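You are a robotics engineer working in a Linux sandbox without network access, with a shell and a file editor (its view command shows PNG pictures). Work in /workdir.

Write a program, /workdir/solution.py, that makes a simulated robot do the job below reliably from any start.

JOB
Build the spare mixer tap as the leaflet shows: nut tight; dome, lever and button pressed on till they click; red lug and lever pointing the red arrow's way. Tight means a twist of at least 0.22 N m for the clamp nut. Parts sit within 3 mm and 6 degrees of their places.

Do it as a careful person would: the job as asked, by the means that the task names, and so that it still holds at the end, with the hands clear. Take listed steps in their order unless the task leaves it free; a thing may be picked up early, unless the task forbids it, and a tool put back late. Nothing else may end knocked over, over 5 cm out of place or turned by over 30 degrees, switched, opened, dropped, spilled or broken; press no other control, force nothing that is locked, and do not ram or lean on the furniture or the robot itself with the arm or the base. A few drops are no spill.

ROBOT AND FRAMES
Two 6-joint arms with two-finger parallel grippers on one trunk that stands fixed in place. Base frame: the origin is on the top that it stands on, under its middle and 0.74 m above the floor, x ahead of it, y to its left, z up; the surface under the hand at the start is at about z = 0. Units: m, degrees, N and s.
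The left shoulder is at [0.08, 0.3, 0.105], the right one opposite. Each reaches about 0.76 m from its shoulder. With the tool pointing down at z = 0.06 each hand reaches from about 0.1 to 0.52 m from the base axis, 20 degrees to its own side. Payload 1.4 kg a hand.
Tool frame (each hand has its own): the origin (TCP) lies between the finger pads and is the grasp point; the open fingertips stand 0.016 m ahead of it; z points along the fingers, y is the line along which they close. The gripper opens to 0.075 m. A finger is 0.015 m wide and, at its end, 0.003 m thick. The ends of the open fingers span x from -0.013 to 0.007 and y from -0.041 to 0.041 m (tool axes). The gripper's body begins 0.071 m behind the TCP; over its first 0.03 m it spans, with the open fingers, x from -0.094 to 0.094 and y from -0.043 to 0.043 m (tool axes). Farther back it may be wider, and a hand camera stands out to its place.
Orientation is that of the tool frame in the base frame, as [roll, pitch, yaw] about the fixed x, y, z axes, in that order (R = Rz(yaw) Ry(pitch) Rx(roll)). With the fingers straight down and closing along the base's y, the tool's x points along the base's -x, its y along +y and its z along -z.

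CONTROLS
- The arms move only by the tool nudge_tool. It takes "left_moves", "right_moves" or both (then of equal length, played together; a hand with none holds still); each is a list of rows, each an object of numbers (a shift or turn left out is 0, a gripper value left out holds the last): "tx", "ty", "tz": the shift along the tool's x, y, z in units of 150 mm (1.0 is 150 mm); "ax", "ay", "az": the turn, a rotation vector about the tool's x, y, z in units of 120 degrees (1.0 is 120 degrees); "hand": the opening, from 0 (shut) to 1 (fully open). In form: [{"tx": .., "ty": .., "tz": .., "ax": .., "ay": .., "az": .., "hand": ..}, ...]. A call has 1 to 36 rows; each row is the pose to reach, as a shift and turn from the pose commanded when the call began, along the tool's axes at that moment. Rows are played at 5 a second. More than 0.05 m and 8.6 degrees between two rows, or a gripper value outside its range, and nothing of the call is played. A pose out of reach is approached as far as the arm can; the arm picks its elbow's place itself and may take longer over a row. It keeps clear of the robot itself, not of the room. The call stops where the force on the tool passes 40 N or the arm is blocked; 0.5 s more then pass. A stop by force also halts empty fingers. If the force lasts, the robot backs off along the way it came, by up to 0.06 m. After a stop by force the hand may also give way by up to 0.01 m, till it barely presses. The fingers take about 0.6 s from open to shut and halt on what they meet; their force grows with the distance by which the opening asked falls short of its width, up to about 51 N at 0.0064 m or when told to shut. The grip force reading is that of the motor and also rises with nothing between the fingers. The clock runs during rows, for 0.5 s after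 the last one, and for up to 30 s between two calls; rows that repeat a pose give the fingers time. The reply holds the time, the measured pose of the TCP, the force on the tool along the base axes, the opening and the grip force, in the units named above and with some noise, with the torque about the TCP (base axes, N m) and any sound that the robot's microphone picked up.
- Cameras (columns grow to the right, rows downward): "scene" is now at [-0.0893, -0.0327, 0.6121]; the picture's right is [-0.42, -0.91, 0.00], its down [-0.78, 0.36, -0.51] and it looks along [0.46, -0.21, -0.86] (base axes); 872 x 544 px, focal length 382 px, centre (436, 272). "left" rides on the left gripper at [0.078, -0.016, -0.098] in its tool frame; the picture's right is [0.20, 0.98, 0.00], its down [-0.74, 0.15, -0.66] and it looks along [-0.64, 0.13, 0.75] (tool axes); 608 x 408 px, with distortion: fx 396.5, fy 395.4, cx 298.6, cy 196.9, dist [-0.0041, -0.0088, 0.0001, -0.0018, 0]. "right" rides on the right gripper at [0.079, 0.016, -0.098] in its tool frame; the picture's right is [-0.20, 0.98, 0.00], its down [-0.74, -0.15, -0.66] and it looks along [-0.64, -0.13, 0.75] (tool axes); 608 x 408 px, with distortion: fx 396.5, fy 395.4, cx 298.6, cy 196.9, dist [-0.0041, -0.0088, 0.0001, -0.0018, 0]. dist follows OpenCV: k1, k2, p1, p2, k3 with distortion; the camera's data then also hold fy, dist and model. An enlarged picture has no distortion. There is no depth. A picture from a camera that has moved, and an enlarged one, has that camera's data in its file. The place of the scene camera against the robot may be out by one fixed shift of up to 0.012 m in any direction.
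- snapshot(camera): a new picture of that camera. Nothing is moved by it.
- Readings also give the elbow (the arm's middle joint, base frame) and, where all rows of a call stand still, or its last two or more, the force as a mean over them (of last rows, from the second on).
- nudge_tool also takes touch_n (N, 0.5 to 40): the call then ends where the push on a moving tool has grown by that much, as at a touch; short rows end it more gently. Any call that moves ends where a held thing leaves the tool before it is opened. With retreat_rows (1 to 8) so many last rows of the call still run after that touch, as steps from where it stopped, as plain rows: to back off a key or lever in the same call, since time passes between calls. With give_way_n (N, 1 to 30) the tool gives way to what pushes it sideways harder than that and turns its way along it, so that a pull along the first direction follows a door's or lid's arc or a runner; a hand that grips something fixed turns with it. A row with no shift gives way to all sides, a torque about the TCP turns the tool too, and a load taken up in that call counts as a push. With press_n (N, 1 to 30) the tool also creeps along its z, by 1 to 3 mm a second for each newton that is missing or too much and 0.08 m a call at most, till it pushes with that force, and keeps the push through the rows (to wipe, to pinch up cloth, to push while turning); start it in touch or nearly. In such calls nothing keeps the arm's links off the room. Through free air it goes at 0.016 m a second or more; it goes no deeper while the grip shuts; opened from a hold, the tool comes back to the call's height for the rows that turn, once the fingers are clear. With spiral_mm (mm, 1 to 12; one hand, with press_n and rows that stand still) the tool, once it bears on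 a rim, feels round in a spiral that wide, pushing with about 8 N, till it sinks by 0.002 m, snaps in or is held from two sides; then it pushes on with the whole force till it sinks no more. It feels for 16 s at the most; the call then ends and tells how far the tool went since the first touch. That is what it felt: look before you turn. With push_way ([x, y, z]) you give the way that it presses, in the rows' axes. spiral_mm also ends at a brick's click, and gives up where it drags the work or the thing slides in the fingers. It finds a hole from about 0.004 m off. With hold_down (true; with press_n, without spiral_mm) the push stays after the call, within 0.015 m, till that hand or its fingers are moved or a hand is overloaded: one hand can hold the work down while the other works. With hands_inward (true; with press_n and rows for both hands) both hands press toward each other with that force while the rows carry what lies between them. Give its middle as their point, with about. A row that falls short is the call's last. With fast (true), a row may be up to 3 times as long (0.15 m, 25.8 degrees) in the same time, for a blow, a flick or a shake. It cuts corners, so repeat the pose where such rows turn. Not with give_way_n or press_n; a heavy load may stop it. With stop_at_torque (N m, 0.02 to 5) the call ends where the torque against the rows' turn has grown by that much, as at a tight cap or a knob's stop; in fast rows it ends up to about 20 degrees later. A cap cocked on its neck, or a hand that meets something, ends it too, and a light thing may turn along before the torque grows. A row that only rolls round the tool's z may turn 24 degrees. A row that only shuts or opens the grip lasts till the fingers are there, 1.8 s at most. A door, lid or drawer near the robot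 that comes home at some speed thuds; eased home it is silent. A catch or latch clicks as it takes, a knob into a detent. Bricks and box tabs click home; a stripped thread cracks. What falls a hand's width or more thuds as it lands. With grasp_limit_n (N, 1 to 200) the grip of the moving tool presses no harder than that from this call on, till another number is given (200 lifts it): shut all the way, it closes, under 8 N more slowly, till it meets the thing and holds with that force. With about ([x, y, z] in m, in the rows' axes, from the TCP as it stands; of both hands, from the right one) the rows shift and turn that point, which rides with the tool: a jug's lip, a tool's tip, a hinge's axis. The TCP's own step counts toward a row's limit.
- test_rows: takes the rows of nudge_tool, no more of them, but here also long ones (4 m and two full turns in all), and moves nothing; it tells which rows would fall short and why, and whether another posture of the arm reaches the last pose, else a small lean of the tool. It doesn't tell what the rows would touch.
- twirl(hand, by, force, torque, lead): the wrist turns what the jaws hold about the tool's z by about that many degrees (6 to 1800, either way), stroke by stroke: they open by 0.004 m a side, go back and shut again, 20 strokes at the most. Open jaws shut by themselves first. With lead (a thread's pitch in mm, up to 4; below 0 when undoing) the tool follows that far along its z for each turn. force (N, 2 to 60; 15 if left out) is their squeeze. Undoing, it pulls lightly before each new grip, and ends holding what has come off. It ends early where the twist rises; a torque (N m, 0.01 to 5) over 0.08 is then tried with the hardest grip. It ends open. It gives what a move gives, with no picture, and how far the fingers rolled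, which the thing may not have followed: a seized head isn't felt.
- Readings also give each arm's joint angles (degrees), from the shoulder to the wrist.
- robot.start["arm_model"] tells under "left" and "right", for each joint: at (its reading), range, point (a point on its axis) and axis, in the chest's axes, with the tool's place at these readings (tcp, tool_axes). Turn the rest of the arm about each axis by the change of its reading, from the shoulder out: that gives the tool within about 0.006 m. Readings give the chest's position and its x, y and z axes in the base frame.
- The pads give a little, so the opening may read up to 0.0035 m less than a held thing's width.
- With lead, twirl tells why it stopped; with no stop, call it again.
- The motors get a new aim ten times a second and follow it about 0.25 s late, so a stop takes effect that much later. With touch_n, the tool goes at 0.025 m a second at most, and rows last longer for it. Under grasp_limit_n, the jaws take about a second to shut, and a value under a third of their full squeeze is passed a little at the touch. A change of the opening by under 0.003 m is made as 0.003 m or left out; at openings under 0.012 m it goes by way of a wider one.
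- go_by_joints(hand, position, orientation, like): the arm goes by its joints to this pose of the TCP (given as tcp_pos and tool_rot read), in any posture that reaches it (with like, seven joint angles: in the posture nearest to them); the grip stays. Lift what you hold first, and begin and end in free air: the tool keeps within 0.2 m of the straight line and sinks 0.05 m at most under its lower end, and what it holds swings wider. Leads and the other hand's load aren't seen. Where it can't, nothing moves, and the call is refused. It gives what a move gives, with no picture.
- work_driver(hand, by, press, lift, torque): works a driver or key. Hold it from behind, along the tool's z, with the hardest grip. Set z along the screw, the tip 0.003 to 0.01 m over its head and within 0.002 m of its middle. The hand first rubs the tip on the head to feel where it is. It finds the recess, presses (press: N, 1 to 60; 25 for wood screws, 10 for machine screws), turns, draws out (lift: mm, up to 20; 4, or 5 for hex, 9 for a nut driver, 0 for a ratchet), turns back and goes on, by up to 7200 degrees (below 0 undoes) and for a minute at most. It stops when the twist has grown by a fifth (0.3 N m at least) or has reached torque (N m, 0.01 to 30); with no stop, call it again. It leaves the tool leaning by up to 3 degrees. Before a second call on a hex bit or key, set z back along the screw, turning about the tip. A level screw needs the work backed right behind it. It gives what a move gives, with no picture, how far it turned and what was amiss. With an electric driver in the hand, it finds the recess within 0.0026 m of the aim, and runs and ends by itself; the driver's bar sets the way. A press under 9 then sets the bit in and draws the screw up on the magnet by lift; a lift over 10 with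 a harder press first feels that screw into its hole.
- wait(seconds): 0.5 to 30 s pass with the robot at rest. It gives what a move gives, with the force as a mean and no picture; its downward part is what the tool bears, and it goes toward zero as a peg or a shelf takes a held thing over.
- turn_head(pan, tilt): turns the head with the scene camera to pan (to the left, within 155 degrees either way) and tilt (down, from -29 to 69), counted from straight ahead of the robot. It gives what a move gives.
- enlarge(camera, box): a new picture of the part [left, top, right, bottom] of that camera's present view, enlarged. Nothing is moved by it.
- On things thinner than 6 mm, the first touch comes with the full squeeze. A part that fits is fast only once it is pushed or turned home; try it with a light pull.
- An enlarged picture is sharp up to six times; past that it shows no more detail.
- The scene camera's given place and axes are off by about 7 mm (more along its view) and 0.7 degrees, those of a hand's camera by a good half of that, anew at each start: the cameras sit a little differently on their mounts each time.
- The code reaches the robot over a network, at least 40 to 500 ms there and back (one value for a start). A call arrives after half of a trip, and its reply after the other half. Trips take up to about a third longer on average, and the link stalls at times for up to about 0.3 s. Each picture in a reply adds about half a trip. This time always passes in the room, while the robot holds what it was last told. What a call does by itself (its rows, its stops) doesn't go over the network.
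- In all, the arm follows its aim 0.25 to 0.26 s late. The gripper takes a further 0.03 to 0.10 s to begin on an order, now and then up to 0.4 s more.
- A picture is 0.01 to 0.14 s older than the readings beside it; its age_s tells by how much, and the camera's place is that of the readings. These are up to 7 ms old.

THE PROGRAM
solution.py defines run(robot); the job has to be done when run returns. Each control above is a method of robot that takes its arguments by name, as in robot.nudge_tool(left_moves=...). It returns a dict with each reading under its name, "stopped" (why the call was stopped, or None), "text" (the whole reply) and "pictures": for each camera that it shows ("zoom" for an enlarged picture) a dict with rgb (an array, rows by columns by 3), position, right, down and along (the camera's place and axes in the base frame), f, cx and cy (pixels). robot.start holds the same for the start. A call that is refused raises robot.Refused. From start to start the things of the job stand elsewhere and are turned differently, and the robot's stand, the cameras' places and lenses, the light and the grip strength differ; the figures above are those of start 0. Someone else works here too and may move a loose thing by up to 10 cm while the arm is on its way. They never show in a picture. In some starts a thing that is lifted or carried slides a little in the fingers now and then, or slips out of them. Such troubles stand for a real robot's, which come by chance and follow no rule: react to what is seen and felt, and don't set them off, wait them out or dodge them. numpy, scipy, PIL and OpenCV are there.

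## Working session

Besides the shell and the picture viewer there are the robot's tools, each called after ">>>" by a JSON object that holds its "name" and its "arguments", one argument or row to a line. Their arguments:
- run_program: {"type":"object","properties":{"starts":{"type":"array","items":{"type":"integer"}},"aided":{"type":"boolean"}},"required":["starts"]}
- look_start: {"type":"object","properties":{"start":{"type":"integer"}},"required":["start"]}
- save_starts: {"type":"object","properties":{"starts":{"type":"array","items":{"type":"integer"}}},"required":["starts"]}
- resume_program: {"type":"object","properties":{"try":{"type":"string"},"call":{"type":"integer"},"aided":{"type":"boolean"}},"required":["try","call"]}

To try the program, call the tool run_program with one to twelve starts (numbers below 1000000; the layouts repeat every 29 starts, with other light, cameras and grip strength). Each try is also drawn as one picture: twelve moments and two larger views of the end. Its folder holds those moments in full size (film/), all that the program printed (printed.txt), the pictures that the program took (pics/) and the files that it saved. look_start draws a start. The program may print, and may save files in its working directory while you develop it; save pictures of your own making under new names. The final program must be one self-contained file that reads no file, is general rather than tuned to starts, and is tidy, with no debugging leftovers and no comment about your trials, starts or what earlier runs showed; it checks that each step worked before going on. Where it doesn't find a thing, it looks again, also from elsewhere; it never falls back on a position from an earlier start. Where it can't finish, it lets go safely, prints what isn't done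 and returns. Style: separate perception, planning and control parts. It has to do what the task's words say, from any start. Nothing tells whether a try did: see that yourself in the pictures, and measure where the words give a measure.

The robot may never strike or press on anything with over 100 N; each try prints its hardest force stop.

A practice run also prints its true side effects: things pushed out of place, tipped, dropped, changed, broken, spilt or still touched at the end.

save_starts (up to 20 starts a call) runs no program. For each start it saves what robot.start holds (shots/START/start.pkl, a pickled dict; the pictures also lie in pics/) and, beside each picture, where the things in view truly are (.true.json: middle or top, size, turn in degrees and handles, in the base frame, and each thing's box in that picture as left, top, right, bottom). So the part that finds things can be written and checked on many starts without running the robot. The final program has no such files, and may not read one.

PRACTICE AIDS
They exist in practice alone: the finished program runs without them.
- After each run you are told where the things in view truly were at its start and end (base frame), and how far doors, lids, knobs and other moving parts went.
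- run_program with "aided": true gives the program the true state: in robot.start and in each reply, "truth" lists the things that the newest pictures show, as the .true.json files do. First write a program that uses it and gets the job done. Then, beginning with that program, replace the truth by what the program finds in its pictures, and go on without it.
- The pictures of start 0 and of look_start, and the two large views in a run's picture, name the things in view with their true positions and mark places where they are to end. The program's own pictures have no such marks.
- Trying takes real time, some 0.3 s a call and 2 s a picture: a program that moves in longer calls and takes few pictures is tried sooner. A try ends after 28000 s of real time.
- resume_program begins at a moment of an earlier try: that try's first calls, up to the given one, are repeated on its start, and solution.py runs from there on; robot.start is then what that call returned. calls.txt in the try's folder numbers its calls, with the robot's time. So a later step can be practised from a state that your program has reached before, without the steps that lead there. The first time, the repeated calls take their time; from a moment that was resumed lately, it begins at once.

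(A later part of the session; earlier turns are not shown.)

```bash
cd /workdir; cat src/c_vision.py
```

```text
# ======================================================================================
# PERCEPTION: pictures, and fitting the outline of a known shape to their edges
# ======================================================================================

class View:
    """A picture with its lens; T is the camera's pose in the base frame as far as it is known."""

    def __init__(self, picture):
        self.rgb = np.ascontiguousarray(picture["rgb"][:, :, :3]).astype(np.uint8)
        self.height, self.width = self.rgb.shape[:2]
        self.focal = np.array([picture["f"], picture.get("fy", picture["f"])], float)
        self.centre = np.array([picture["cx"], picture["cy"]], float) - 0.5
        self.dist = np.array(picture.get("dist", np.zeros(5)), float)
        u, _, vt = np.linalg.svd(np.array([picture["right"], picture["down"], picture["along"]], float).T)
        self.T = self.told = pose(picture["position"], u @ vt)
        self._slopes = None

    def pixels(self, points):
        """Pixels of points given in the camera's frame."""
        xy = points[..., :2] / np.maximum(points[..., 2:], 1e-3)
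        if self.dist.any():
            k1, k2, p1, p2, k3 = self.dist
            x, y = xy[..., 0], xy[..., 1]
            r2 = np.minimum(x * x + y * y, 1.5)
            gain = 1 + r2 * (k1 + r2 * (k2 + r2 * k3))
            xy = np.stack([x * gain + 2 * p1 * x * y + p2 * (r2 + 2 * x * x),
                           y * gain + 2 * p2 * x * y + p1 * (r2 + 2 * y * y)], -1)
        return xy * self.focal + self.centre

    def project(self, points):
        return self.pixels(apply(inv(self.T), points))

    def inside(self, uv, border=3):
        return ((uv >= border) & (uv <= (self.width - 1 - border, self.height - 1 - border))).all(-1)

    def on_plane(self, uv, height):
        """Base-frame points at that height which show at these pixels."""
        xy = (np.asarray(uv, float) - self.centre) / self.focal
        rays = np.concatenate([xy, np.ones_like(xy[..., :1])], -1) @ self.T[:3, :3].T
        return self.T[:3, 3] + rays * (height - self.T[2, 3]) / np.minimum(rays[..., 2:], -1e-3)

    def slopes(self):
        """Colour gradients along x and y, and the size of the grain in them."""
        if self._slopes is None:
            smooth = cv2.GaussianBlur(np.sqrt(self.rgb.astype(np.float32) + 12) * 20, (0, 0), 0.9)
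            gx, gy = (cv2.Scharr(smooth, -1, dx, 1 - dx, scale=1 / 32) for dx in (1, 0))
            grain = max(0.25, float(np.median(np.linalg.norm(gx[::5, ::5], axis=2))))
            self._slopes = gx, gy, grain
        return self._slopes

    def edges_across(self, uv, normals, reach):
        """For each point the offsets and strengths (0 to 1) of the edges along its normal."""
        gx, gy, grain = self.slopes()
        steps = np.arange(-reach - 1, reach + 2, dtype=np.float32)
        where = (uv[:, None] + normals[:, None] * steps[:, None]).astype(np.float32)
        sx, sy = (cv2.remap(g, where, None, cv2.INTER_LINEAR) for g in (gx, gy))
        nx, ny = normals[:, 0, None, None], normals[:, 1, None, None]
        across = np.linalg.norm(sx * nx + sy * ny, axis=2)
        along = np.linalg.norm(sx * ny - sy * nx, axis=2)[:, 1:-1]
        before, here, after = across[:, :-2], across[:, 1:-1], across[:, 2:]
        peak = (here >= before) & (here > after)
        offsets = steps[1:-1] + np.where(peak, 0.5 * (before - after) / np.minimum(before - 2 * here + after, -1e-6), 0)
        clear = np.maximum(here - 1.5 * along - grain, 0)
        return offsets, peak * clear / (clear + 4 * grain)


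class Trace:
    """Points on the visible outline of a mesh at pose T (camera frame), evenly spaced in the picture."""

    def __init__(self, view, mesh, T, blockers=(), count=260):
        eye = inv(T)[:3, 3]
        pairs = mesh.outline(eye)
        ends = apply(T, mesh.vertices[pairs])
        ahead = (ends[:, :, 2] > 0.02).any(1)
        pairs, ends = pairs[ahead], ends[ahead]
        depth = np.maximum(ends[:, :, 2].mean(1), 0.05)
        span = np.linalg.norm(np.cross(ends[:, 1] - ends[:, 0], unit(ends.mean(1))), axis=1) / depth * view.focal[0]
        total = np.r_[0, np.cumsum(span)]
        spacing = min(max(total[-1] / (1.6 * count), 1.5), 9.0)
        marks = np.arange(spacing / 2, total[-1], spacing)
        k = np.searchsorted(total, marks) - 1
        self.pairs, self.share = pairs[k], ((marks - total[k]) / span[k])[:, None]
        points = apply(T, self.points(mesh))
        keep = view.inside(view.pixels(points)) & (points[:, 2] > 0.02)
        for other, where in ((mesh, T), *blockers):
            back = inv(where)
            if keep.any():
                keep[keep] = ~other.hides(back[:3, 3], apply(back, points[keep]))
        self.pairs, self.share, points = self.pairs[keep], self.share[keep], points[keep]
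        self.uv = view.pixels(points)
        run = unit(mesh.vertices[self.pairs[:, 1]] - mesh.vertices[self.pairs[:, 0]]) @ T[:3, :3].T
        tangents = unit(view.pixels(points + 1e-4 * run) - self.uv)
        self.normals = np.c_[-tangents[:, 1], tangents[:, 0]]
        self.spacing = spacing

    def points(self, mesh):
        return mesh.vertices[self.pairs[:, 0]] * (1 - self.share) + mesh.vertices[self.pairs[:, 1]] * self.share


class Fit:
    """Adjusts parameters until the outlines of meshes lie on the edges in pictures.

    scene(x) gives (view, mesh, pose in the camera's frame) for each thing to be matched; spread is how far
    each parameter is expected to lie from zero; blockers are (mesh, pose) that only hide things.
    """

    def __init__(self, scene, spread, blockers=(), start=None):
        self.scene, self.spread, self.blockers = scene, np.array(spread, float), list(blockers)
        self.x = np.zeros(len(spread)) if start is None else np.array(start, float)
        self.information = np.diag(self.spread ** -2)
        self.support, self.supports, self.count = 0.0, [], 0

    def _linearise(self):
        things = self.scene(self.x)
        traces = [Trace(view, mesh, T, [(m, W) for v, m, W in things if v is view and m is not mesh] + self.blockers)
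                  for view, mesh, T in things]
        columns = []
        for step in np.eye(len(self.x)) * 1e-5:
            columns.append(np.vstack([view.pixels(apply(T, trace.points(mesh))) - trace.uv
                                      for (view, mesh, T), trace in zip(self.scene(self.x + step), traces)]) / 1e-5)
        return things, traces, np.stack(columns, -1)

    def slide(self, reach):
        """Finds the shift in the (one) picture that best lays the outlines on its edges, and takes it up."""
        things, traces, motion = self._linearise()
        if len(motion) < 12:
            return self
        gx, gy, grain = things[0][0].slopes()
        scale = max(1, int(reach / 22))
        size = np.sqrt((gx ** 2 + gy ** 2).sum(2))
        weight = 1 / (size + 5 * grain) ** 2
        field = np.dstack([((gx ** 2 - gy ** 2).sum(2)) * weight, 2 * (gx * gy).sum(2) * weight])
        field = cv2.GaussianBlur(field, (0, 0), 0.8 + 0.7 * scale)[::scale, ::scale]
        r = int(reach / scale) + 1
        field = np.pad(field, ((r, r + 1), (r, r + 1), (0, 0)))
        uv = np.round(np.vstack([t.uv for t in traces]) / scale).astype(int)
        nx, ny = np.vstack([t.normals for t in traces]).T
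        score = np.zeros((2 * r + 1, 2 * r + 1), np.float32)
        for (u, v), way in zip(uv, np.c_[nx * nx - ny * ny, 2 * nx * ny].astype(np.float32)):
            score += field[v:v + 2 * r + 1, u:u + 2 * r + 1] @ way
        rows, cols = np.mgrid[-r:r + 1, -r:r + 1]
        best = np.unravel_index(np.argmax(score * (1 - 0.15 * (rows ** 2 + cols ** 2) / r ** 2)), score.shape)
        J = motion.reshape(-1, len(self.x))
        wanted = np.tile([cols[best] * scale, rows[best] * scale], len(uv))
        self.x += np.linalg.solve(J.T @ J / len(J) + np.diag(self.spread ** -2), J.T @ wanted / len(J))
        return self

    def settle(self, reach=6.0, finest=0.7):
        """Draws the outlines onto the nearest edges, first loosely and then tightly."""
        prior = np.diag(self.spread ** -2)
        width = reach / 2
        while True:
            things, traces, motion = self._linearise()
            if len(motion) < 12:
                self.support, self.supports, self.count = 0.0, [0.0] * len(things), 0
                return self
            J = np.einsum("nk,nkp->np", np.vstack([t.normals for t in traces]), motion)
            found = [view.edges_across(t.uv, t.normals, int(3 * width + 2)) for (view, _, _), t in zip(things, traces)
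                     if len(t.uv)]
            offsets, strength = (np.vstack(f) for f in zip(*found))
            step = np.zeros(len(self.x))
            for sigma in np.maximum(width * np.array([1, 1, 0.85, 0.7, 0.6, 0.5]), finest):
                miss = offsets - (J @ step)[:, None]
                odds = strength * np.exp(-0.5 * (miss / sigma) ** 2)
                trust = odds / (odds.sum(1, keepdims=True) + 0.12)
                weight = trust.sum(1) / (sigma ** 2 * 12)
                self.information = J.T @ (J * weight[:, None]) + prior
                pull = J.T @ ((trust * miss).sum(1) / (sigma ** 2 * 12)) - prior @ (self.x + step)
                step += np.linalg.solve(self.information, pull)
            self.x += step
            if width <= 1.5 * finest:
                break
            width *= 0.55
        miss = np.abs(offsets - (J @ step)[:, None])
        hit = ((miss < 1.8 * finest) & (strength > 0.2)).any(1)
        parts = np.split(hit, np.cumsum([len(t.uv) for t in traces])[:-1])
        self.support, self.count = float(hit.mean()), int(hit.sum())
        self.supports = [float(p.mean()) if len(p) else 0.0 for p in parts]
        self.traces, self.hits = traces, parts
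        return self

    def doubt(self):
        return np.sqrt(np.diag(np.linalg.inv(self.information)))
```

```bash
cd /workdir; cat src/d_kinematics.py src/e_locating.py
```

```text
# ======================================================================================
# KINEMATICS of one arm in the frame of its own base; all functions take stacks of inputs
# ======================================================================================

ARM_BASES = {"left": shift(0.06, 0.3, 0.105), "right": shift(0.06, -0.3, 0.105)}
SHOULDER, UPPER_ARM, FOREARM, WRIST = 0.02, 0.264, (0.245, 0.06), 0.074
TOOL_OFFSET = np.array([0.044, 0.0, 0.1663])
TOOL_AXES = np.array([[0, 0, 1.0], [0, 1, 0], [-1, 0, 0]])
JOINT_LOW = np.array([-140, -80, -68, -88, -88, -118]) * DEG
JOINT_HIGH = np.array([140, 110, 66, 88, 88, 118]) * DEG
JOINT_STIFFNESS = np.array([80, 80, 80, 10, 10, 10.0])


def turns(axis, angles):
    """Stack of rotation matrices about the x (0), y (1) or z (2) axis."""
    R = np.zeros(np.shape(angles) + (3, 3))
    i, j = (axis + 1) % 3, (axis + 2) % 3
    R[..., axis, axis] = 1
    R[..., i, i] = R[..., j, j] = np.cos(angles)
    R[..., j, i] = np.sin(angles)
    R[..., i, j] = -R[..., j, i]
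    return R


def forward(q):
    """Tool pose, the points of shoulder, elbow, forearm end and wrist, and the axis of the fifth joint."""
    swing, upper, fore, pitch = q[..., 0], q[..., 1], q[..., 1:3].sum(-1), q[..., 1:4].sum(-1)
    out = np.cumsum([SHOULDER + 0 * upper, UPPER_ARM * np.sin(upper),
                     FOREARM[0] * np.cos(fore) + FOREARM[1] * np.sin(fore), WRIST * np.cos(pitch)], axis=0)
    high = np.cumsum([0 * upper, UPPER_ARM * np.cos(upper),
                      FOREARM[1] * np.cos(fore) - FOREARM[0] * np.sin(fore), -WRIST * np.sin(pitch)], axis=0)
    points = np.moveaxis(np.stack([out * np.cos(swing), out * np.sin(swing), high], -1), 0, -2)
    link = turns(2, swing) @ turns(1, pitch)
    T = np.zeros(q.shape[:-1] + (4, 4))
    T[..., :3, :3] = link @ turns(2, q[..., 4]) @ turns(0, q[..., 5]) @ TOOL_AXES
    T[..., :3, 3] = points[..., 3, :] + T[..., :3, :3] @ TOOL_OFFSET
    T[..., 3, 3] = 1
    return T, points, link[..., 2]


def inverse(T, stretch=False):
    """Joint angles for tool poses; where they are out of reach, not-a-number or else the arm stretched."""
    R = T[..., :3, :3]
    wrist = T[..., :3, 3] - R @ TOOL_OFFSET
    swing = np.arctan2(wrist[..., 1], wrist[..., 0])
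    M = turns(2, -swing) @ R @ TOOL_AXES.T
    pitch = np.arctan2(-M[..., 2, 0], M[..., 0, 0])
    out = np.hypot(wrist[..., 0], wrist[..., 1]) - SHOULDER - WRIST * np.cos(pitch)
    high = wrist[..., 2] + WRIST * np.sin(pitch)
    fore = math.hypot(*FOREARM)
    cosine = (out ** 2 + high ** 2 - UPPER_ARM ** 2 - fore ** 2) / (2 * UPPER_ARM * fore)
    bend = np.arccos(np.where(np.abs(cosine) <= 1, cosine, 1.0 if stretch else np.nan))
    upper = np.arctan2(out, high) - np.arctan2(fore * np.sin(bend), UPPER_ARM + fore * np.cos(bend))
    elbow = bend - math.pi / 2 + math.atan2(FOREARM[1], FOREARM[0])
    return np.stack([swing, upper, elbow, pitch - upper - elbow, np.arcsin(np.clip(M[..., 1, 0], -1, 1)),
                     np.arctan2(-M[..., 1, 2], M[..., 1, 1])], -1)


def joint_margin(q):
    """Least distance of any joint from its end, or of the wrist from where the first joint would lose its say."""
    upper, fore, pitch = q[..., 1], q[..., 1:3].sum(-1), q[..., 1:4].sum(-1)
    out = SHOULDER + UPPER_ARM * np.sin(upper) + FOREARM[0] * np.cos(fore) + FOREARM[1] * np.sin(fore) \
        + WRIST * np.cos(pitch)
    return np.nan_to_num(np.minimum(np.minimum(q - JOINT_LOW, JOINT_HIGH - q).min(-1), (out - 0.05) / 0.25), nan=-9.0)


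def jacobian(q, point):
    """For each joint, the shift of a point that rides on the tool and the tool's turn (6 x 6)."""
    T, points, fifth = forward(q)
    level = np.stack([-np.sin(q[..., 0]), np.cos(q[..., 0]), 0 * q[..., 0]], -1)
    axes = np.stack([UP + 0 * level, level, level, level, fifth, T[..., :3, 2]], -2)
    levers = point[..., None, :] - np.concatenate([0 * points[..., :1, :], points, points[..., 3:, :]], -2)
    return np.concatenate([np.cross(axes, levers), axes], -1)


def strain(q, wrench):
    """How far the soft joints have to be asked beyond q for a force and a torque at the tool's origin."""
    return jacobian(q, forward(q)[0][..., :3, 3]) @ wrench / JOINT_STIFFNESS


def tool_axes(heading, lean):
    """Tool pose with the fingers down, leaning forward toward the heading."""
    return turn_z(heading) @ turn_y(-lean) @ np.diag([-1.0, 1, -1, 1])


def hand_balls():
    """Balls (x, y, z, radius in metres) that cover the hand, and which finger (-1, 0, 1) moves each."""
    finger = [(5, 1.3, 15, 1.4), (-4, 1.3, 15, 1.4), (5, 1.6, 9, 1.7), (-9, 1.6, 9, 1.7), (4.5, 2.2, 2, 2.3),
              (-16, 2.2, 2, 2.3), (3.5, 3, -7, 3.1), (-22, 3, -7, 3.1), (2.5, 4.2, -17, 4.3), (-14, 4.2, -17, 4.3),
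              (-29, 4.2, -17, 4.3), (0.5, 7.2, -29, 6), (-20, 7, -29, 6), (-39, 7, -29, 6), (-1, 10.5, -42, 8),
              (-28, 10, -42, 8), (-54, 9, -45, 7), (-72, 9, -50, 7), (-3, 13, -59, 10), (-30, 13, -59, 10),
              (-60, 13, -59, 10), (-89, 10, -55, 8)]
    body = [(x, y, -78, 12) for x in (-2, -23, -44, -65, -86) for y in (-34, 0, 34)]
    body += [(-44, 0, -105, 32), (-84, 0, -98, 20), (-44, 0, -140, 32), (5, 0, -121, 10), (30, 0, -119, 13),
             (55, 0, -117, 16), (87, 14, -111, 23), (87, -14, -111, 23)]
    balls = np.array(finger + [(x, -y, z, r) for x, y, z, r in finger] + body) * MM
    return balls, np.repeat([1, -1, 0], [len(finger), len(finger), len(body)])


HAND_BALLS, BALL_FINGER = hand_balls()
# Balls on the links: shares of shoulder, elbow, forearm end and wrist, offset along the fifth joint, radius.
LINK_BALLS = np.array([(0.75, 0.25, 0, 0, 0, 0.045), (0.5, 0.5, 0, 0, 0, 0.045), (0.25, 0.75, 0, 0, 0, 0.045),
                       (0, 1, 0, 0, 0, 0.06), (0, 0.75, 0.25, 0, 0, 0.065), (0, 0.5, 0.5, 0, 0, 0.055),
                       (0, 0.25, 0.75, 0, 0, 0.045), (0, 0, 1, 0, 0, 0.045), (0, 0, 0, 1, 0, 0.04),
                       (0, 0, 0, 1, 0.06, 0.042)])
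SIGHTING_WEIGHTS = 1 / np.array([0.5 * MM] * 3 + [0.0018] * 3)


def hand_ball_centres(T, opening):
    return carried(T, HAND_BALLS[:, :3] + np.multiply.outer(np.multiply.outer(opening, BALL_FINGER), (0, 0.5, 0)))


class ArmModel:
    """One arm as it truly stands: its base, joint zeros and camera mount differ from what it reports."""

    SPREAD = np.r_[0.015, 0.008, 0.004, 0.012, 0.015, 0.012,
                   1e-4, 0.008, 0.008, 0.05, 0.05, 0.05,
                   0.0005, 0.0005, 0.0005, 0.004, 0.004, 0.004]

    def __init__(self, side, mount):
        self.side, self.seen_mount, self.sightings = side, mount, []
        self.adopt(np.zeros(len(self.SPREAD)))

    def adopt(self, x):
        self.x = x
        self.base, self.zeros, self.mount = moved(ARM_BASES[self.side], x[:6]), x[6:12], moved(self.seen_mount, x[12:])

    def tool(self, q):
        """True tool poses at these joint readings."""
        return self.base @ forward(q + self.zeros)[0]

    def joints(self, T):
        """Joint readings at which the tool truly has these poses."""
        return inverse(inv(self.base) @ T) - self.zeros

    def margin(self, q):
        return np.minimum(joint_margin(q), joint_margin(q + self.zeros))

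    def balls(self, q, opening):
        """Centres and radii of the balls that cover hand and links."""
        T, points, fifth = forward(q + self.zeros)
        hand = hand_ball_centres(T, opening)
        links = LINK_BALLS[:, :4] @ points + LINK_BALLS[:, 4:5] * fifth[..., None, :]
        return apply(self.base, np.concatenate([hand, links], -2)), np.r_[HAND_BALLS[:, 3], LINK_BALLS[:, 5]]

    def sensitivity(self, q, point):
        """How much each unknown shows, in standard errors, in a view of a point from each set of joints."""
        x, cameras = self.x, []
        for step in np.vstack([0 * x, np.diag(self.SPREAD) * 0.01]):
            self.adopt(x + step)
            cameras.append(self.tool(q) @ self.mount)
        self.adopt(x)
        D = np.array(cameras[1:]) @ np.linalg.inv(cameras[0])
        effect = np.concatenate([D[..., :3, :3] @ point + D[..., :3, 3] - point, D[..., (2, 0, 1), (1, 2, 0)]], -1)
        return (effect * SIGHTING_WEIGHTS * 100).transpose(1, 2, 0)

    def learn(self, q, seen, truth, weights):
        """Takes in that a thing with the pose truth showed at the pose seen (camera frame), and refits."""
        self.sightings.append((q, seen, truth, weights))
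        qs, seens, truths, weights = (np.array(column) for column in zip(*self.sightings))

        def misses(x):
            self.adopt(x)
            T = self.tool(qs) @ self.mount @ seens
            turn = Rotation.from_matrix(T[:, :3, :3] @ truths[:, :3, :3].transpose(0, 2, 1)).as_rotvec()
            miss = (np.c_[T[:, :3, 3] - truths[:, :3, 3], turn] * weights).ravel()
            return np.r_[miss / (1 + (miss / 2.5) ** 2) ** 0.25, x / self.SPREAD]

        self.adopt(least_squares(misses, self.x, x_scale=self.SPREAD, max_nfev=15).x)


# ======================================================================================
# PERCEPTION: exact poses of the fingers, the tap and the parts in a hand camera's view
# ======================================================================================

POST_MARK = shift(z=0.08)


def best_of(fits):
    return max(fits, key=lambda fit: fit.count * fit.support)


def find_mount(told, views):
    """Pose of a hand's camera in its tool frame, from (view, opening) pairs that show the fingers."""
    fingers = [(view, fingers_at(opening)) for view, opening in views]

    def scene(count):
        return lambda x: [(view, mesh, inv(moved(told, x))) for view, mesh in fingers[:count]]

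    spread = [0.004] * 3 + [0.006] * 3
    rough = best_of(Fit(scene(1), spread, start=[0, 0, depth, 0, 0, 0]).slide(24).settle(12)
                    for depth in (-0.004, 0, 0.004))
    fine = Fit(scene(len(fingers)), spread, start=rough.x).settle(8)
    return moved(told, fine.x) if fine.support > 0.3 else told


def sight_board(view, board, blockers, rough):
    """The board's pose in the camera's frame and the fit, where the camera's own pose is in doubt."""
    guess = inv(view.T) @ board.T

    def scene(x):
        return [(view, BOARD.mesh, twist(x) @ guess)]

    spread = [0.008] * 3 + [0.04] * 3
    fit = best_of(Fit(scene, spread, blockers, start=[0, 0, 0, 0, 0, roll]).slide(70 if rough else 30).settle(10)
                  for roll in ((-0.08, -0.04, 0, 0.04, 0.08) if rough else (-0.02, 0.02)))
    return twist(fit.x) @ guess, fit


def locate(view, mesh, T, spread, blockers, reach, turns_=(0,)):
    """Pose of a thing that lies within about reach of T, and the fit; turns_ are yaws to start from."""
    back = inv(view.T)
    pixels = reach * view.focal[0] / norm(T[:3, 3] - view.T[:3, 3])

    def scene(x):
        return [(view, mesh, back @ moved(T, x))]

    fit = best_of(Fit(scene, spread, blockers, start=[0, 0, 0, 0, 0, yaw]).slide(pixels).settle(max(6, pixels / 4))
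                  for yaw in turns_)
    return moved(T, fit.x), fit


def surroundings(T, shape, reach):
    """Points that span the part of a thing near its axis, and some room round it."""
    near = shape.skin[np.linalg.norm(shape.skin[:, :2], axis=1) < 0.075]
    return (apply(T, near)[:, None] + np.vstack([np.eye(3), -np.eye(3)]) * reach).reshape(-1, 3)


def locate_held(view, shape, held, mount, opening, reach, blockers=()):
    """Pose in the tool's frame of a part between the fingers, and the fit."""
    tool, pivot = inv(mount), pose(FINGERTIP * 0.6)
    pixels = reach * view.focal[0] / norm(mount[:3, 3])

    def pose_at(x):
        return pivot @ twist(x) @ inv(pivot) @ held

    def scene(x):
        return [(view, shape.mesh, tool @ pose_at(x))]

    spread, blockers = [reach / 2, 0.0005, reach / 2, 0.02, 0.12, 0.03], [(fingers_at(opening), tool), *blockers]
    fit = Fit(scene, spread, blockers).slide(pixels).settle(max(6, pixels / 2))
    if fit.support < 0.85:
        swings = (-0.2, -0.12, -0.06, 0.06, 0.12, 0.2) + ((-0.4, -0.3, 0.3, 0.4) if fit.support < 0.6 else ())
        fit = best_of([fit] + [Fit(scene, spread, blockers, start=[0, 0, 0, 0, swing, 0]).slide(pixels)
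                               .settle(max(6, pixels / 2)) for swing in swings])
    return pose_at(fit.x), fit


def locate_fit(view, board, tap, height, shape, tool, held, opening, reach):
    """The board's pose and a held part's pose in the tool's frame, as they show together in one view;
    the latter is None unless both are found."""
    back, mark = inv(view.T), board @ shift(z=height)
    pixels = reach * view.focal[0] / norm(mark[:3, 3] - view.T[:3, 3])

    def body(x):
        return tap, back @ moved(mark, x) @ shift(z=-height)

    def fit_tap(part):
        return Fit(lambda x: [(view, *body(x))], [0.3 * reach] * 3 + [0.003] * 3,
                   [(fingers_at(opening), back @ tool), (shape.mesh, back @ tool @ part)]
                   ).slide(pixels).settle(max(6, pixels / 2))

    tap_fit = fit_tap(held)
    found, part_fit = locate_held(view, shape, held, inv(tool) @ view.T, opening,
                                  reach * (3 if shape is SPOUT else 1), [body(tap_fit.x)])
    if norm(offset(held, found)[:3]) > 1.5 * MM:
        tap_fit = fit_tap(found)
    both = part_fit.support > 0.45 and tap_fit.support > 0.3
    return moved(mark, tap_fit.x) @ shift(z=-height), found if both else None


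def locate_on_tap(view, board, tap, shape, homes, swing, blockers):
    """A part's pose in the board's frame, starting from each of several, and the share of its outline found."""
    back = inv(view.T)
    body = Fit(lambda x: [(view, tap, back @ shift(*x) @ board)], [0.0015] * 3,
               blockers + [(shape.mesh, back @ board @ homes[0])]).slide(14).settle(6)
    where, found = back @ shift(*body.x) @ board, []
    for T in homes:
        fit = Fit(lambda x: [(view, shape.mesh, where @ moved(T, x))], [0.0004, 0.0004, 0.002, 0.015, 0.015, swing],
                  blockers + [(tap, where)]).settle(7)
        found.append((moved(T, fit.x), fit))
    return max(found, key=lambda pair: pair[1].count * pair[1].support)
```

```bash
cd /workdir; sed -n 1,290p src/f_planning.py
```

```text
# ======================================================================================
# PLANNING: the room and the free paths through it
# ======================================================================================

FAR = 0.05
ROBOT_SOLIDS = [disc(58, 0, 70), disc(30, 0, 700)]
SCENE_EYE = np.array([-0.09, -0.02, 0.61])
FOLDED = np.array([0, -30, 15, 70, 0, 0]) * DEG
PARKED = {"left": np.array([20, -40, 14, 15, 0, 0]) * DEG, "right": np.array([-20, -40, 14, 15, 0, 0]) * DEG}
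FINGERTIP_BALLS = np.r_[(BALL_FINGER != 0) & (HAND_BALLS[:, 2] > -0.01), np.zeros(len(LINK_BALLS), bool)]


def other_side(side):
    return "left" if side == "right" else "right"


def distance(solids, points, radii=0.0):
    """Gap between each ball and the nearest solid, FAR at the most."""
    flat = points.reshape(-1, 3).astype(np.float32)
    reach = FAR + np.max(radii)
    gaps = np.full(len(flat), reach, np.float32)
    if not len(flat):
        return gaps.reshape(points.shape[:-1])
    columns, low, high = flat.T.copy(), flat.min(0), flat.max(0)
    for T, half, rounding in solids:
        middle, size = T[:3, 3], np.abs(T[:3, :3]) @ half + reach
        if (middle + size < low).any() or (middle - size > high).any():
            continue
        near = np.flatnonzero(np.abs(columns[2] - middle[2]) < size[2])
        for axis in (1, 0):
            near = near[np.abs(columns[axis, near] - middle[axis]) < size[axis]]
        x, y, z = (np.abs((flat[near] - middle) @ T[:3, :3]) - (half - (rounding, rounding, 0))).T
        side = np.hypot(np.maximum(x, 0), np.maximum(y, 0)) + np.minimum(np.maximum(x, y), 0) - rounding
        gap = np.hypot(np.maximum(side, 0), np.maximum(z, 0)) + np.minimum(np.maximum(side, z), 0)
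        gaps[near] = np.minimum(gaps[near], gap)
    return np.minimum(gaps.reshape(points.shape[:-1]) - radii, FAR)


class Thing:
    """A shape at a pose; fitted once it is part of the tap."""

    def __init__(self, shape, T, fitted=False):
        self.shape, self.T, self.fitted = shape, T, fitted

    def solids(self):
        return placed(self.shape.solids, self.T)

    def middle(self):
        return apply(self.T, self.shape.middle)


class Room:
    """What is known to stand on the table, the mat's borders and the walls behind them, and the arms."""

    def __init__(self):
        self.things, self.walls, self.arms = [], [], {}
        self.board = self.mat = None

    def all(self, shape, fitted=False):
        return [thing for thing in self.things if thing.shape is shape and thing.fitted == fitted]

    def solids(self, without=(), fitted=True):
        return ROBOT_SOLIDS + self.walls + [solid for thing in self.things if thing not in without
                                            and (fitted or not thing.fitted) for solid in thing.solids()]

    def arm_solids(self, side, q):
        centres, radii = self.arms[side].balls(q, FULL_OPENING)
        chosen = np.r_[0, np.flatnonzero(BALL_FINGER < 0)[0], np.flatnonzero(radii > 0.02)]
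        return [(pose(c), np.full(3, max(r, 0.04)), max(r, 0.04)) for c, r in zip(centres[chosen], radii[chosen])] \
            + placed([disc(55, -105, 40), block(-38, 38, -102, 102, -105, -95)], self.arms[side].base)

    def space(self, side, without=(), other=None):
        """The free space of one arm, with the other one parked or at the given joints."""
        idle = other_side(side)
        others = self.arm_solids(idle, PARKED[idle] if other is None else other)
        return Space(self.arms[side], self.solids(without) + others, self.solids(without, fitted=False) + others)

    def tap_mesh(self, without=()):
        """The board with all that is fitted on it, in the board's frame."""
        return sum((thing.shape.mesh.at(inv(self.board.T) @ thing.T) for thing in self.things
                    if thing.fitted and thing is not self.board and thing not in without), BOARD.mesh)

    def move_board(self, T):
        change = T @ inv(self.board.T)
        for thing in self.things:
            if thing.fitted:
                thing.T = change @ thing.T

    def on_tap(self, T):
        return norm(T[:2, 3] - self.board.T[:2, 3]) < 0.012 and T[2, 3] > 0.03 and tilt_of(T) < 25 * DEG

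    def lift(self, thing):
        """How far a thing has to be raised straight up before it is free."""
        if self.on_tap(thing.T):
            top = max(other.T[2, 3] + other.shape.top for other in self.things
                      if other.fitted and other.shape is not SPOUT)
            return max(0.01, top + 0.008 - thing.T[2, 3])
        return 0.055 if thing.shape is SPOUT and tilt_of(thing.T) < 8 * DEG else 0.025


class Space:
    """Collision tests for one arm."""

    def __init__(self, arm, solids, loose):
        self.arm, self.loose = arm, loose
        self.solids = solids + placed([block(-38, 38, -102, 102, -105, -98)], arm.base)
        self.column = placed([disc(46, -105, 50)], arm.base)

    def gaps(self, q, opening):
        """Gap of each ball of hand and links to the room, the table and the arm's own column."""
        centres, radii = self.arm.balls(q, opening)
        gaps = np.minimum(distance(self.solids, centres, radii), centres[..., 2] - radii)
        hand = len(HAND_BALLS)
        wary = radii[:hand] + np.where(HAND_BALLS[:, 0] > 0.08, 0.018, 0)
        gaps[..., :hand] = np.minimum(gaps[..., :hand], distance(self.column, centres[..., :hand, :], wary))
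        return gaps

    def load_gap(self, T, shape, solids=None):
        """Least gap of a shape at these poses."""
        return distance((self.solids if solids is None else solids) + self.column, carried(T, shape.skin)).min(-1)

    def crowding(self, q, opening):
        """Cost of standing at these joints: nothing in free air, infinite in collision."""
        gaps = self.gaps(q, opening)
        cost = (np.clip(1 - gaps / np.where(FINGERTIP_BALLS, 0.005, 0.014), 0, 1) ** 2 *
                np.where(FINGERTIP_BALLS, 0.25, 1.5)).sum(-1)
        return np.where((gaps > np.where(FINGERTIP_BALLS, -0.0012, 0.002)).all(-1), cost, np.inf)

    def sight_gap(self, q, point):
        """How near the arm comes to the line from the scene camera to a point."""
        centres, radii = self.arm.balls(q, 0.03)
        way = unit(SCENE_EYE - point)
        along = np.maximum((centres - point) @ way, 0)
        return (np.linalg.norm(centres - point - along[..., None] * way, axis=-1) - radii).min(-1)

    def clearance(self, q, opening, load):
        gap = self.gaps(q, opening).min(-1)
        if load is not None:
            shape, held = load
            T = self.arm.tool(q) @ held
            gap = np.minimum(gap, np.minimum(self.load_gap(T, shape), carried(T, shape.skin)[..., 2].min(-1)))
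        return gap

    def path(self, start, goal, opening, load=None, margin=0.022):
        """Corner points of a free way between two sets of joints, or None."""
        ends = np.array([start, goal])
        end_gaps, end_points = self.clearance(ends, opening, load), self.arm.tool(ends)[:, :3, 3]
        least = min(0, self.arm.margin(ends).min()) - 1e-6

        def free(q):
            away = np.linalg.norm(self.arm.tool(q)[:, None, :3, 3] - end_points, axis=2)
            needed = np.minimum(margin, (0.7 * np.maximum(end_gaps, 0) + np.minimum(end_gaps, 0) + 0.2 * away).min(1))
            return (self.clearance(q, opening, load) >= needed - 0.0005) & (self.arm.margin(q) >= least)

        def passable(a, b):
            return free(np.linspace(a, b, 3 + int(np.abs(a - b).max() / 0.02))).all()

        if passable(start, goal):
            return [start, goal]
        chance = np.random.default_rng(0)
        for count, scatter in ((250, 0.25), (700, 0.5)):
            share = np.clip(chance.uniform(-0.4, 1.4, (count, 1)), 0, 1)
            size = scatter * chance.uniform(0.15, 1.2, (count, 1))
            nodes = start + share * (goal - start) + size * (chance.normal(size=(count, 6)) * (0.7, 1, 1, 1, 0.6, 1)
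                                                             - (0, 0.6, 0.2, 0.2, 0, 0))
            nodes = nodes[self.arm.margin(nodes) > 2 * DEG]
            nodes = np.vstack([ends, nodes[free(nodes)][:160]])
            lengths = np.linalg.norm((nodes[:, None] - nodes) * (1.3, 1.3, 1, 0.7, 0.7, 0.5), axis=2) + 0.12
            checked = set()
            for _ in range(400):
                before = dijkstra(lengths, indices=0, return_predecessors=True)[1]
                if before[1] < 0:
                    break
                chain = [1]
                while chain[-1]:
                    chain.append(before[chain[-1]])
                for a, b in zip(chain, chain[1:]):
                    if (a, b) not in checked and not passable(nodes[a], nodes[b]):
                        lengths[a, b] = lengths[b, a] = np.inf
                        break
                    checked.add((a, b))
                else:
                    return list(nodes[chain[::-1]])
        return self.path(start, goal, opening, load, margin / 2) if margin > 0.008 else None

    def posture_cost(self, stations, least=2 * DEG):
        """Cost of tool poses that follow each other: stations are (stack of poses, openings or None)."""
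        joints = [self.arm.joints(T) for T, _ in stations]
        margin = np.min([self.arm.margin(q) for q in joints], axis=0)
        cost = np.where(margin > least, 3 * np.clip(1 - margin / (10 * DEG), 0, 1) ** 2, np.inf)
        cost += 0.3 * np.nan_to_num(joints[0][..., 5] / 2) ** 2
        for q, (_, opening) in zip(joints, stations):
            if opening is not None:
                alive = np.isfinite(cost)
                cost[alive] += self.crowding(q[alive], np.broadcast_to(opening, cost.shape)[alive]) / 2
        return cost


def viewpoints(space, mark, near, far, margin, seed):
    """Sets of joints, in free air, at which the hand's camera sees a point from a distance in that range."""
    arm, chance, count = space.arm, np.random.default_rng(seed), 6000
    toward = mark - arm.base[:3, 3]
    R = (turns(2, math.atan2(toward[1], toward[0]) + chance.uniform(-1.3, 1.3, count))
         @ turns(1, -chance.uniform(-0.3, 0.8, count)) @ np.diag([-1.0, 1, -1]) @ turns(2, chance.normal(0, 0.3, count)))
    rays = unit(np.c_[chance.uniform(-0.3, 0.3, count), chance.uniform(-0.35, 0.0, count), np.ones(count)])
    T = np.tile(np.eye(4), (count, 1, 1))
    T[:, :3, :3] = R
    T[:, :3, 3] = mark - np.einsum("nij,nj->ni", R, apply(arm.mount, rays * chance.uniform(near, far, (count, 1))))
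    q = arm.joints(T)
    q = q[arm.margin(q) > 4 * DEG][:600]
    return q[space.gaps(q, FULL_OPENING).min(1) > margin]


def next_board_view(space, board, start, seed):
    """Joints from which a view of the board tells most about the arm, for little travel."""
    arm, mark = space.arm, (board.T @ POST_MARK)[:3, 3]
    q = viewpoints(space, mark, 0.17, 0.3, 0.045 if len(arm.sightings) < 2 else 0.025, seed)
    if not len(q):
        raise Trouble("the board cannot be seen from anywhere")
    rim = apply(board.T, BOARD.skin[np.abs(BOARD.skin[:, 2] - DECK * MM) < 1e-4])
    seen = carried(np.linalg.inv(arm.tool(q) @ arm.mount), rim)
    share = (np.abs(seen[..., :2]) < seen[..., 2:] * (0.72, 0.48)).all(-1).mean(1)
    known = arm.sensitivity(np.array([s[0] for s in arm.sightings]).reshape(-1, 6), mark).reshape(-1, len(arm.x))
    J = arm.sensitivity(q, mark)
    gain = np.linalg.slogdet(np.eye(len(arm.x)) + known.T @ known + J.transpose(0, 2, 1) @ J)[1]
    return q[np.argmax(gain - 0.8 * np.abs(q - start).max(1) + 12 * np.minimum(share, 0.75))]


# ======================================================================================
# PLANNING: the leaflet's steps, and the grasps with which each part gets home
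# ======================================================================================

BACK_OFF = 0.045
HOVER = 0.007
PRESS_FORCES = (9, 14, 18, 22, 26, 30, 34)
LEANS = np.arange(-30, 46, 5) * DEG
HEADINGS = np.arange(0, 360, 10) * DEG


def opened(width):
    return np.minimum(width + 0.016, FULL_OPENING)


def pinch(heading, lean, lowest, level, behind=0.0):
    """Tool pose whose fingers reach down to the height lowest and cross the part's axis at the height level,
    or as far behind it as given (millimetres)."""
    tip = lowest + 5.7 * abs(math.sin(lean))
    ahead = (level - tip) * math.tan(lean) - behind
    return turn_z(heading) @ shift(ahead * MM, 0, tip * MM) @ tool_axes(0, lean) @ pose(-FINGERTIP)


def lean_cost(lean):
    return ((lean - 12 * DEG) / (25 * DEG)) ** 2 * 0.7


class Grasps:
    """Tool poses in a part's frame, from rows of (pose, width in millimetres, cost, family, fit for fitting).

    Grasps of one family differ only by the part's own symmetry.
    """

    def __init__(self, shape, rows):
        T, width, cost, family, fits = (np.array(column) for column in zip(*rows))
        width, keep = width * MM, np.ones(len(T), bool)
        for opening, back, least in ((width + 0.002, 0, -0.0007), (opened(width), 0, 0.002),
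                                     (opened(width), BACK_OFF / 2, 0.002), (opened(width), BACK_OFF, 0.002)):
            gaps = distance(shape.solids, hand_ball_centres(T @ shift(z=-back), opening), HAND_BALLS[:, 3])
            keep &= (gaps > np.where(BALL_FINGER != 0, least, 0.006)).all(1)
        self.T, self.width, self.cost, self.fits = T[keep], width[keep], cost[keep], fits[keep]
        self.family = np.unique(family[keep], return_inverse=True)[1]
        self.first = np.unique(self.family, return_index=True)[1]


def round_grasps(width, lowest, level, symmetric=True, fits=True):
    return [(pinch(heading, lean, lowest, level), width, lean_cost(lean), 100 * i + (0 if symmetric else k), fits)
            for i, lean in enumerate(LEANS) for k, heading in enumerate(HEADINGS)]


def plate_grasps(width, depths):
    """Grasps across a long plate near its hole, from (lowest, cost) pairs."""
    choices = [(lean, behind, *depth) for lean in LEANS for behind in (-20, 0, 20, 35) for depth in depths]
    return [(pinch(heading, lean, lowest, 6, behind), width, lean_cost(lean) + abs(behind) / 40 + cost, k, True)
            for k, (lean, behind, lowest, cost) in enumerate(choices) for heading in (90 * DEG, 270 * DEG)]


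def cartridge_grasps():
    """The cartridge is fitted by its stem; round its body it can only be moved."""
    return round_grasps(28, 3, 15, symmetric=False, fits=False) + [
```

```bash
cd /workdir; sed -n 290,540p src/f_planning.py
```

```text
    return round_grasps(28, 3, 15, symmetric=False, fits=False) + [
        (pinch(k * 90 * DEG, lean, 34, 46), 7.0 if k % 2 else 10.2, lean_cost(lean) + 0.3 * (1 - k % 2),
         100 * i + 50 + k, True) for i, lean in enumerate(LEANS) for k in range(4)]


def spout_grasps():
    """Grasps round the pipe; away from the point of balance the spout may droop in the fingers."""
    rows = [(shift(x * MM, 0, z * MM) @ turn_y(-40 * DEG) @ turn_x(roll * DEG) @ tool_axes(flip, lean * DEG)
             @ shift(x=2 * MM), width, cost + (lean / 50) ** 2)
            for x, z, width, cost in ((97, 81, 26, 0), (78, 64.7, 24.7, 0.5), (60, 49.4, 23.6, 1.5))
            for flip in (0, math.pi) for roll in range(-90, 91, 15) for lean in range(-45, 46, 15)]
    return [row + (k, True) for k, row in enumerate(rows)]


class Step:
    """One picture of the leaflet. Heights (millimetres) are those of the part's origin: where it meets the
    tap, where it has been led onto each narrow place, and where it comes to rest. A part that clicks on has
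    a crown: the height of its top and the gap between the fingertips that press on it."""

    def __init__(self, shape, grasps, squeeze, yaws, heights, rest=np.eye(4), crown=None):
        self.shape, self.grasps, self.squeeze = shape, Grasps(shape, grasps), squeeze
        self.yaws, self.rest, self.crown = np.array(yaws), rest, crown
        self.entry, *self.stages, self.home = np.array(heights) * MM
        self.keyed = len(yaws) < 3

    def targets(self, board):
        return np.array([board @ shift(z=self.home) @ turn_z(yaw) for yaw in self.yaws])


def leaflet_steps():
    ring = round_grasps(48, 0, 10.5)
    return [Step(GASKET, plate_grasps(56, ((-2.5, 0), (0, 1))), 20, (0, math.pi), (POST_TOP, 119, 100, 55, DECK)),
            Step(PLATE, plate_grasps(55, ((0, 0),)), 50, (0, math.pi), (POST_TOP, 119, 100, 56, 45)),
            Step(RING, ring, 16, HEADINGS, (POST_TOP, 119, 100, 62, 56)),
            Step(SPOUT, spout_grasps(), 60, HEADINGS, (POST_TOP, 119, 104, 70, 64),
                 rest=shift(z=12.3 * MM) @ turn_y(30 * DEG)),
            Step(RING, ring, 16, HEADINGS, (POST_TOP, 119, 105.2)),
            Step(CARTRIDGE, cartridge_grasps(), 30, (0,), (POST_TOP, 119, 109, 105)),
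            Step(NUT, round_grasps(43, 3, 14), 35, HEADINGS, (156.5, 131, 121)),
            Step(DOME, round_grasps(50, 2, 13), 60, HEADINGS, (156.5, 138, 126, 114.5), crown=(25.7, 26)),
            Step(LEVER, round_grasps(36, 2, 13, symmetric=False), 60, (0,), (156.5, 149, 141), crown=(22, 16)),
            Step(BUTTON, round_grasps(17, 0, 9), 60, HEADINGS, (168.5, 163), crown=(10.5, 0))]


def taking_costs(space, T, lift, grasps, chosen):
    """Cost of taking (or setting down) a thing at pose T with each chosen grasp."""
    at, width = T @ grasps.T[chosen], grasps.width[chosen]
    return space.posture_cost([(at, opened(width)), (at @ shift(z=-BACK_OFF / 2), opened(width)),
                               (at @ shift(z=-BACK_OFF), opened(width)), (raised(at, lift), width)])


def fitting_costs(space, step, board, grips, widths, least=3.5 * DEG):
    """Cost of fitting a part held by each grip (tool in the part's frame), for each of the step's yaws."""
    targets, rise = step.targets(board), step.entry + HOVER - step.home
    gap = np.minimum(space.load_gap(targets, step.shape, space.loose),
                     space.load_gap(raised(targets, rise), step.shape, space.loose))
    at, width = targets[None] @ grips[:, None], widths[:, None]
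    low = raised(at, 0.003 * (step.shape is GASKET))
    cost = space.posture_cost([(low, opened(width)), (raised(at, rise), width), (raised(at, rise / 2), width),
                               (low @ shift(z=-BACK_OFF), opened(width))], least)
    cost += np.where(gap > 0.004, 2 * np.clip(1 - gap / 0.04, 0, 1) ** 2, np.inf)
    if step.shape is SPOUT:
        alive = np.isfinite(cost)
        gap = space.sight_gap(space.arm.joints(raised(at[alive], rise)), apply(board, (0, 0, step.entry + 0.03)))
        cost[alive] += np.where(gap > 0.015, 2 * np.clip(1 - gap / 0.05, 0, 1), np.inf)
        cost += 0.4 * np.abs(wrap(step.yaws))
    return cost


def family_costs(space, step, board):
    """Cost of fitting the part with a grasp of each family."""
    grasps = step.grasps
    costs, first = np.full(len(grasps.first), np.inf), grasps.first[grasps.fits[grasps.first]]
    costs[grasps.family[first]] = fitting_costs(space, step, board, grasps.T[first], grasps.width[first]).min(1)
    return costs


def free_spots(room, thing, rest, yaws):
    """Poses on the mat at which the thing could be set down, and how cramped each is."""
    spots = np.array([shift(x, y) @ turn_z(yaw) @ rest for x in np.arange(0.12, 0.55, 0.035)
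                      for y in np.arange(-0.65, 0.65, 0.035) for yaw in yaws])
    skins = carried(spots, thing.shape.skin)
    bases = [solid for arm in room.arms.values() for solid in placed([block(-50, 50, -105, 105, -105, 50)], arm.base)]
    gap = distance(room.solids([thing]) + bases, skins).min(1)
    on_mat = (skins[:, :, :2] @ room.mat[:, :2].T + room.mat[:, 2] < -0.03).all((1, 2))
    keep = (gap > 0.012) & on_mat
    return spots[keep], 2 * (1 - gap[keep] / FAR) ** 2


class Carry:
    """Which arm takes a part with which grasp, and the spot at which it is set down if it can't go home at once."""

    def __init__(self, cost, side, grasp, spot=None):
        self.cost, self.side, self.grasp, self.spot = cost, side, grasp, spot


def plan_carry(room, thing, step, fines):
    """The cheapest way home for a part, at once or by way of the mat; fines add to the cost of each arm's grasps."""
    grasps, spaces, takes, fits, plans = step.grasps, {}, {}, {}, []
    for side in room.arms:
        spaces[side] = space = room.space(side, [thing])
        takes[side] = grasps.cost + fines[side] + taking_costs(space, thing.T, room.lift(thing), grasps, slice(None))
        fits[side] = family_costs(space, step, room.board.T)
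        total = takes[side] + fits[side][grasps.family]
        plans.append(Carry(total.min(), side, int(total.argmin())))
    if min(plan.cost for plan in plans) > 5.5 + min(fit.min() for fit in fits.values()):
        plans += plan_relays(room, thing, step, spaces, takes, fits)
    return min(plans, key=lambda plan: plan.cost)


def plan_relays(room, thing, step, spaces, takes, fits):
    """Carries to spots on the mat from which the part can be taken anew and fitted."""
    grasps = step.grasps
    spots, cramped = free_spots(room, thing, step.rest, HEADINGS[::3] if step.keyed or step.shape is SPOUT else [0])
    depth = np.minimum(0, (hand_ball_centres(step.rest @ grasps.T, opened(grasps.width))[..., 2] - HAND_BALLS[:, 3]).min(1))
    legs = []
    for setting_down in (True, False):
        options = {}
        for side, space in spaces.items():
            if setting_down:
                by_family = np.full(len(grasps.first), np.inf)
                np.minimum.at(by_family, grasps.family, takes[side])
            else:
                by_family = fits[side] + grasps.cost[grasps.first]
            cost = np.where(depth < -0.0012, np.inf, by_family[grasps.family])
            usable = np.flatnonzero(cost < cost.min() + 3) if np.isfinite(cost.min()) else []
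            if len(usable):
                chosen = usable[::math.ceil(len(usable) / 47)]
                at = spots[:, None] @ grasps.T[chosen]
                reach = space.posture_cost([(at, None), (raised(at, 0.03), None)])
                options[side] = chosen, cost[chosen], (reach + cost[chosen]).min(1)
        if not options:
            return []
        legs.append(options)
    hopes = cramped + sum(np.min([hope for _, _, hope in options.values()], axis=0) for options in legs)
    hopes += np.linalg.norm(spots[:, :2, 3] - thing.T[:2, 3], axis=1)
    plans = []
    for k in np.argsort(hopes)[:min(150, np.isfinite(hopes).sum())]:
        if plans and min(plan.cost for plan in plans) < hopes[k] + 3.0:
            break
        best = []
        for options in legs:
            costs = [(cost + taking_costs(spaces[side], spots[k], 0.025, grasps, chosen), side, chosen)
                     for side, (chosen, cost, _) in options.items()]
            best.append(min((c.min(), side, chosen[c.argmin()]) for c, side, chosen in costs))
        (down, side, grasp), (up, _, _) = best
        kin = np.flatnonzero(grasps.family == grasps.family[grasp])
        taken = kin[takes[side][kin].argmin()]
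        plans.append(Carry(down + up + cramped[k] + 2.0, side, int(taken),
                           spots[k] @ grasps.T[grasp] @ inv(grasps.T[taken])))
    return plans


def plan_put_down(room, space, thing, step, grip, width):
    """A pose on the mat at which the thing can be set down as it is held."""
    spots, cost = free_spots(room, thing, step.rest, HEADINGS[::3])
    cost += 8 * np.abs(np.linalg.norm(spots[:, :2, 3] - space.arm.base[:2, 3], axis=1) - 0.3) \
        + 3 * np.abs(spots[:, 1, 3]) + space.posture_cost([(spots @ grip, None)])
    best = np.argsort(cost)[:400]
    at = spots[best] @ grip
    cost = cost[best] + space.posture_cost([(raised(at, 0.003), opened(width)), (raised(at, 0.025), width),
                                            (at @ shift(z=-BACK_OFF), opened(width))])
    if not np.isfinite(cost).any():
        raise Trouble(f"there is no place for the {thing.shape.name}")
    return spots[best[cost.argmin()]]


def leading_run(cost, q):
    """For each row of poses along an arc: how many of them, from the first on, can be passed without a jump."""
    smooth = np.nan_to_num(np.abs(np.diff(q, axis=1, prepend=q[:, :1])).max(-1), nan=9.0) < 25 * DEG
    return np.cumprod(np.isfinite(cost) & smooth, axis=1).sum(1)


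def plan_stroke(space, T, grasps):
    """For the nut at pose T: the grasp at which the best clockwise stroke begins, and that stroke's angle."""
    at = T @ grasps.T
    cost = space.posture_cost([(at, opened(grasps.width)), (raised(at, -0.005), opened(grasps.width))], 4 * DEG)
    ends = cost + space.posture_cost([(at @ shift(z=-BACK_OFF), opened(grasps.width))])
    start = np.arange(len(at))
    arcs = start[:, None] - start[:, None] % len(HEADINGS) + (start[:, None] - np.arange(19)) % len(HEADINGS)
    count = leading_run(ends[arcs], space.arm.joints(at)[arcs])
    merit = np.where(np.arange(19) < count[:, None], np.arange(19) - 2 * np.maximum.accumulate(cost[arcs], axis=1), -99)
    grasp, steps = np.unravel_index(np.argmax(merit - grasps.cost[:, None]), merit.shape)
    return int(grasp), steps * 10 * DEG


def swivel_arcs(room, spout, yaw):
    """The spout's poses along each free way round from where it points to that yaw, the shorter first."""
    now = yaw_of(inv(room.board.T) @ spout.T)
    short = wrap(yaw - now)
    solids = room.solids(fitted=False) + [solid for side in room.arms for solid in room.arm_solids(side, PARKED[side])]
    for angle in (short, short - math.copysign(2 * math.pi, short)):
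        arc = np.array([room.board.T @ shift(z=spout.T[2, 3]) @ turn_z(now + a)
                        for a in np.linspace(0, angle, 2 + int(abs(angle) / (8 * DEG)))])
        gaps = distance(solids, carried(arc, SPOUT.skin)).min(1)
        if gaps.min() >= min(0.012, gaps[0] - 0.002, gaps[-1] - 0.002):
            yield arc


def plan_swivel(space, arc, grips, widths, costs):
    """The grip that takes the spout farthest along an arc: (merit, grip, number of the arc's poses passed)."""
    at, width = arc[None] @ grips[:, None], widths[:, None]
    cost = space.posture_cost([(at, opened(width))], 3 * DEG)
    count = leading_run(cost, space.arm.joints(at))
    ends = np.full(cost.shape, np.inf)
    alive = np.arange(len(arc)) < count[:, None]
    ends[alive] = space.posture_cost([(at[alive] @ shift(z=-BACK_OFF), np.broadcast_to(opened(width), cost.shape)[alive])])
    merit = np.arange(len(arc)) + 4 * (np.arange(len(arc)) == len(arc) - 1) \
        - np.maximum.accumulate(cost, axis=1) - ends - ends[:, :1] - costs[:, None]
    merit[:, 0] = -np.inf
    grip, last = np.unravel_index(np.argmax(merit), merit.shape)
    return merit[grip, last], int(grip), int(last) + 1


def hindrance(room, spout, yaw, steps):
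    """How much harder than usual these steps are while the spout points along that yaw."""
    before, total = spout.T, 0.0
    spout.T = room.board.T @ shift(z=before[2, 3]) @ turn_z(yaw)
    for step in steps:
        grasps, spaces = step.grasps, [room.space(side) for side in room.arms]
        costs = [min((family_costs(space, step, room.board.T) + grasps.cost[grasps.first]).min() for space in spaces)]
        if step.shape is NUT:
            span = max(plan_stroke(space, room.board.T @ shift(z=step.home), grasps)[1] for space in spaces)
            costs[0] += 2 * max(0, 100 * DEG / (span + 1e-6) - 1)
        for thing in room.all(step.shape):
            costs.append(min((taking_costs(room.space(side, [thing]), thing.T, room.lift(thing), grasps, slice(None))
                              + grasps.cost).min() for side in room.arms))
        total += np.clip(np.array(costs) - 2.0, 0, 20).sum()
    spout.T = before
    return total


def best_spout_yaw(room, spout, steps):
    """Where the spout should point during these steps: the arrow's way, unless it is in the hands' way there."""
    best = hindrance(room, spout, 0.0, steps), 0.0
    for yaw in np.array([30, -30, 60, -60, 90, -90, 120, -120]) * DEG:
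        trouble = 3.0 + 0.5 * abs(yaw)
        if trouble < best[0] and next(swivel_arcs(room, spout, yaw), None) is not None:
            best = min(best, (trouble + hindrance(room, spout, yaw, steps), yaw))
    return best[1]


def plan_press(space, T, step):
    """Cost and tool pose for pressing a part at pose T down with the fingertips on its top."""
    height, gap = step.crown
    poses = T @ np.array([pinch(heading, lean, height, height) for lean in LEANS for heading in HEADINGS])
    cost = space.posture_cost([(raised(poses, 0.003), gap * MM), (raised(poses, 0.025), gap * MM)])
    strained = (lambda q: q + strain(q, np.r_[-PRESS_FORCES[-1] * UP, 0, 0, 0]))(space.arm.joints(poses))
    cost += np.where(joint_margin(strained) > 0, 0, 6) + np.repeat((LEANS / (25 * DEG)) ** 2, len(HEADINGS))
    return cost.min(), poses[cost.argmin()]
```

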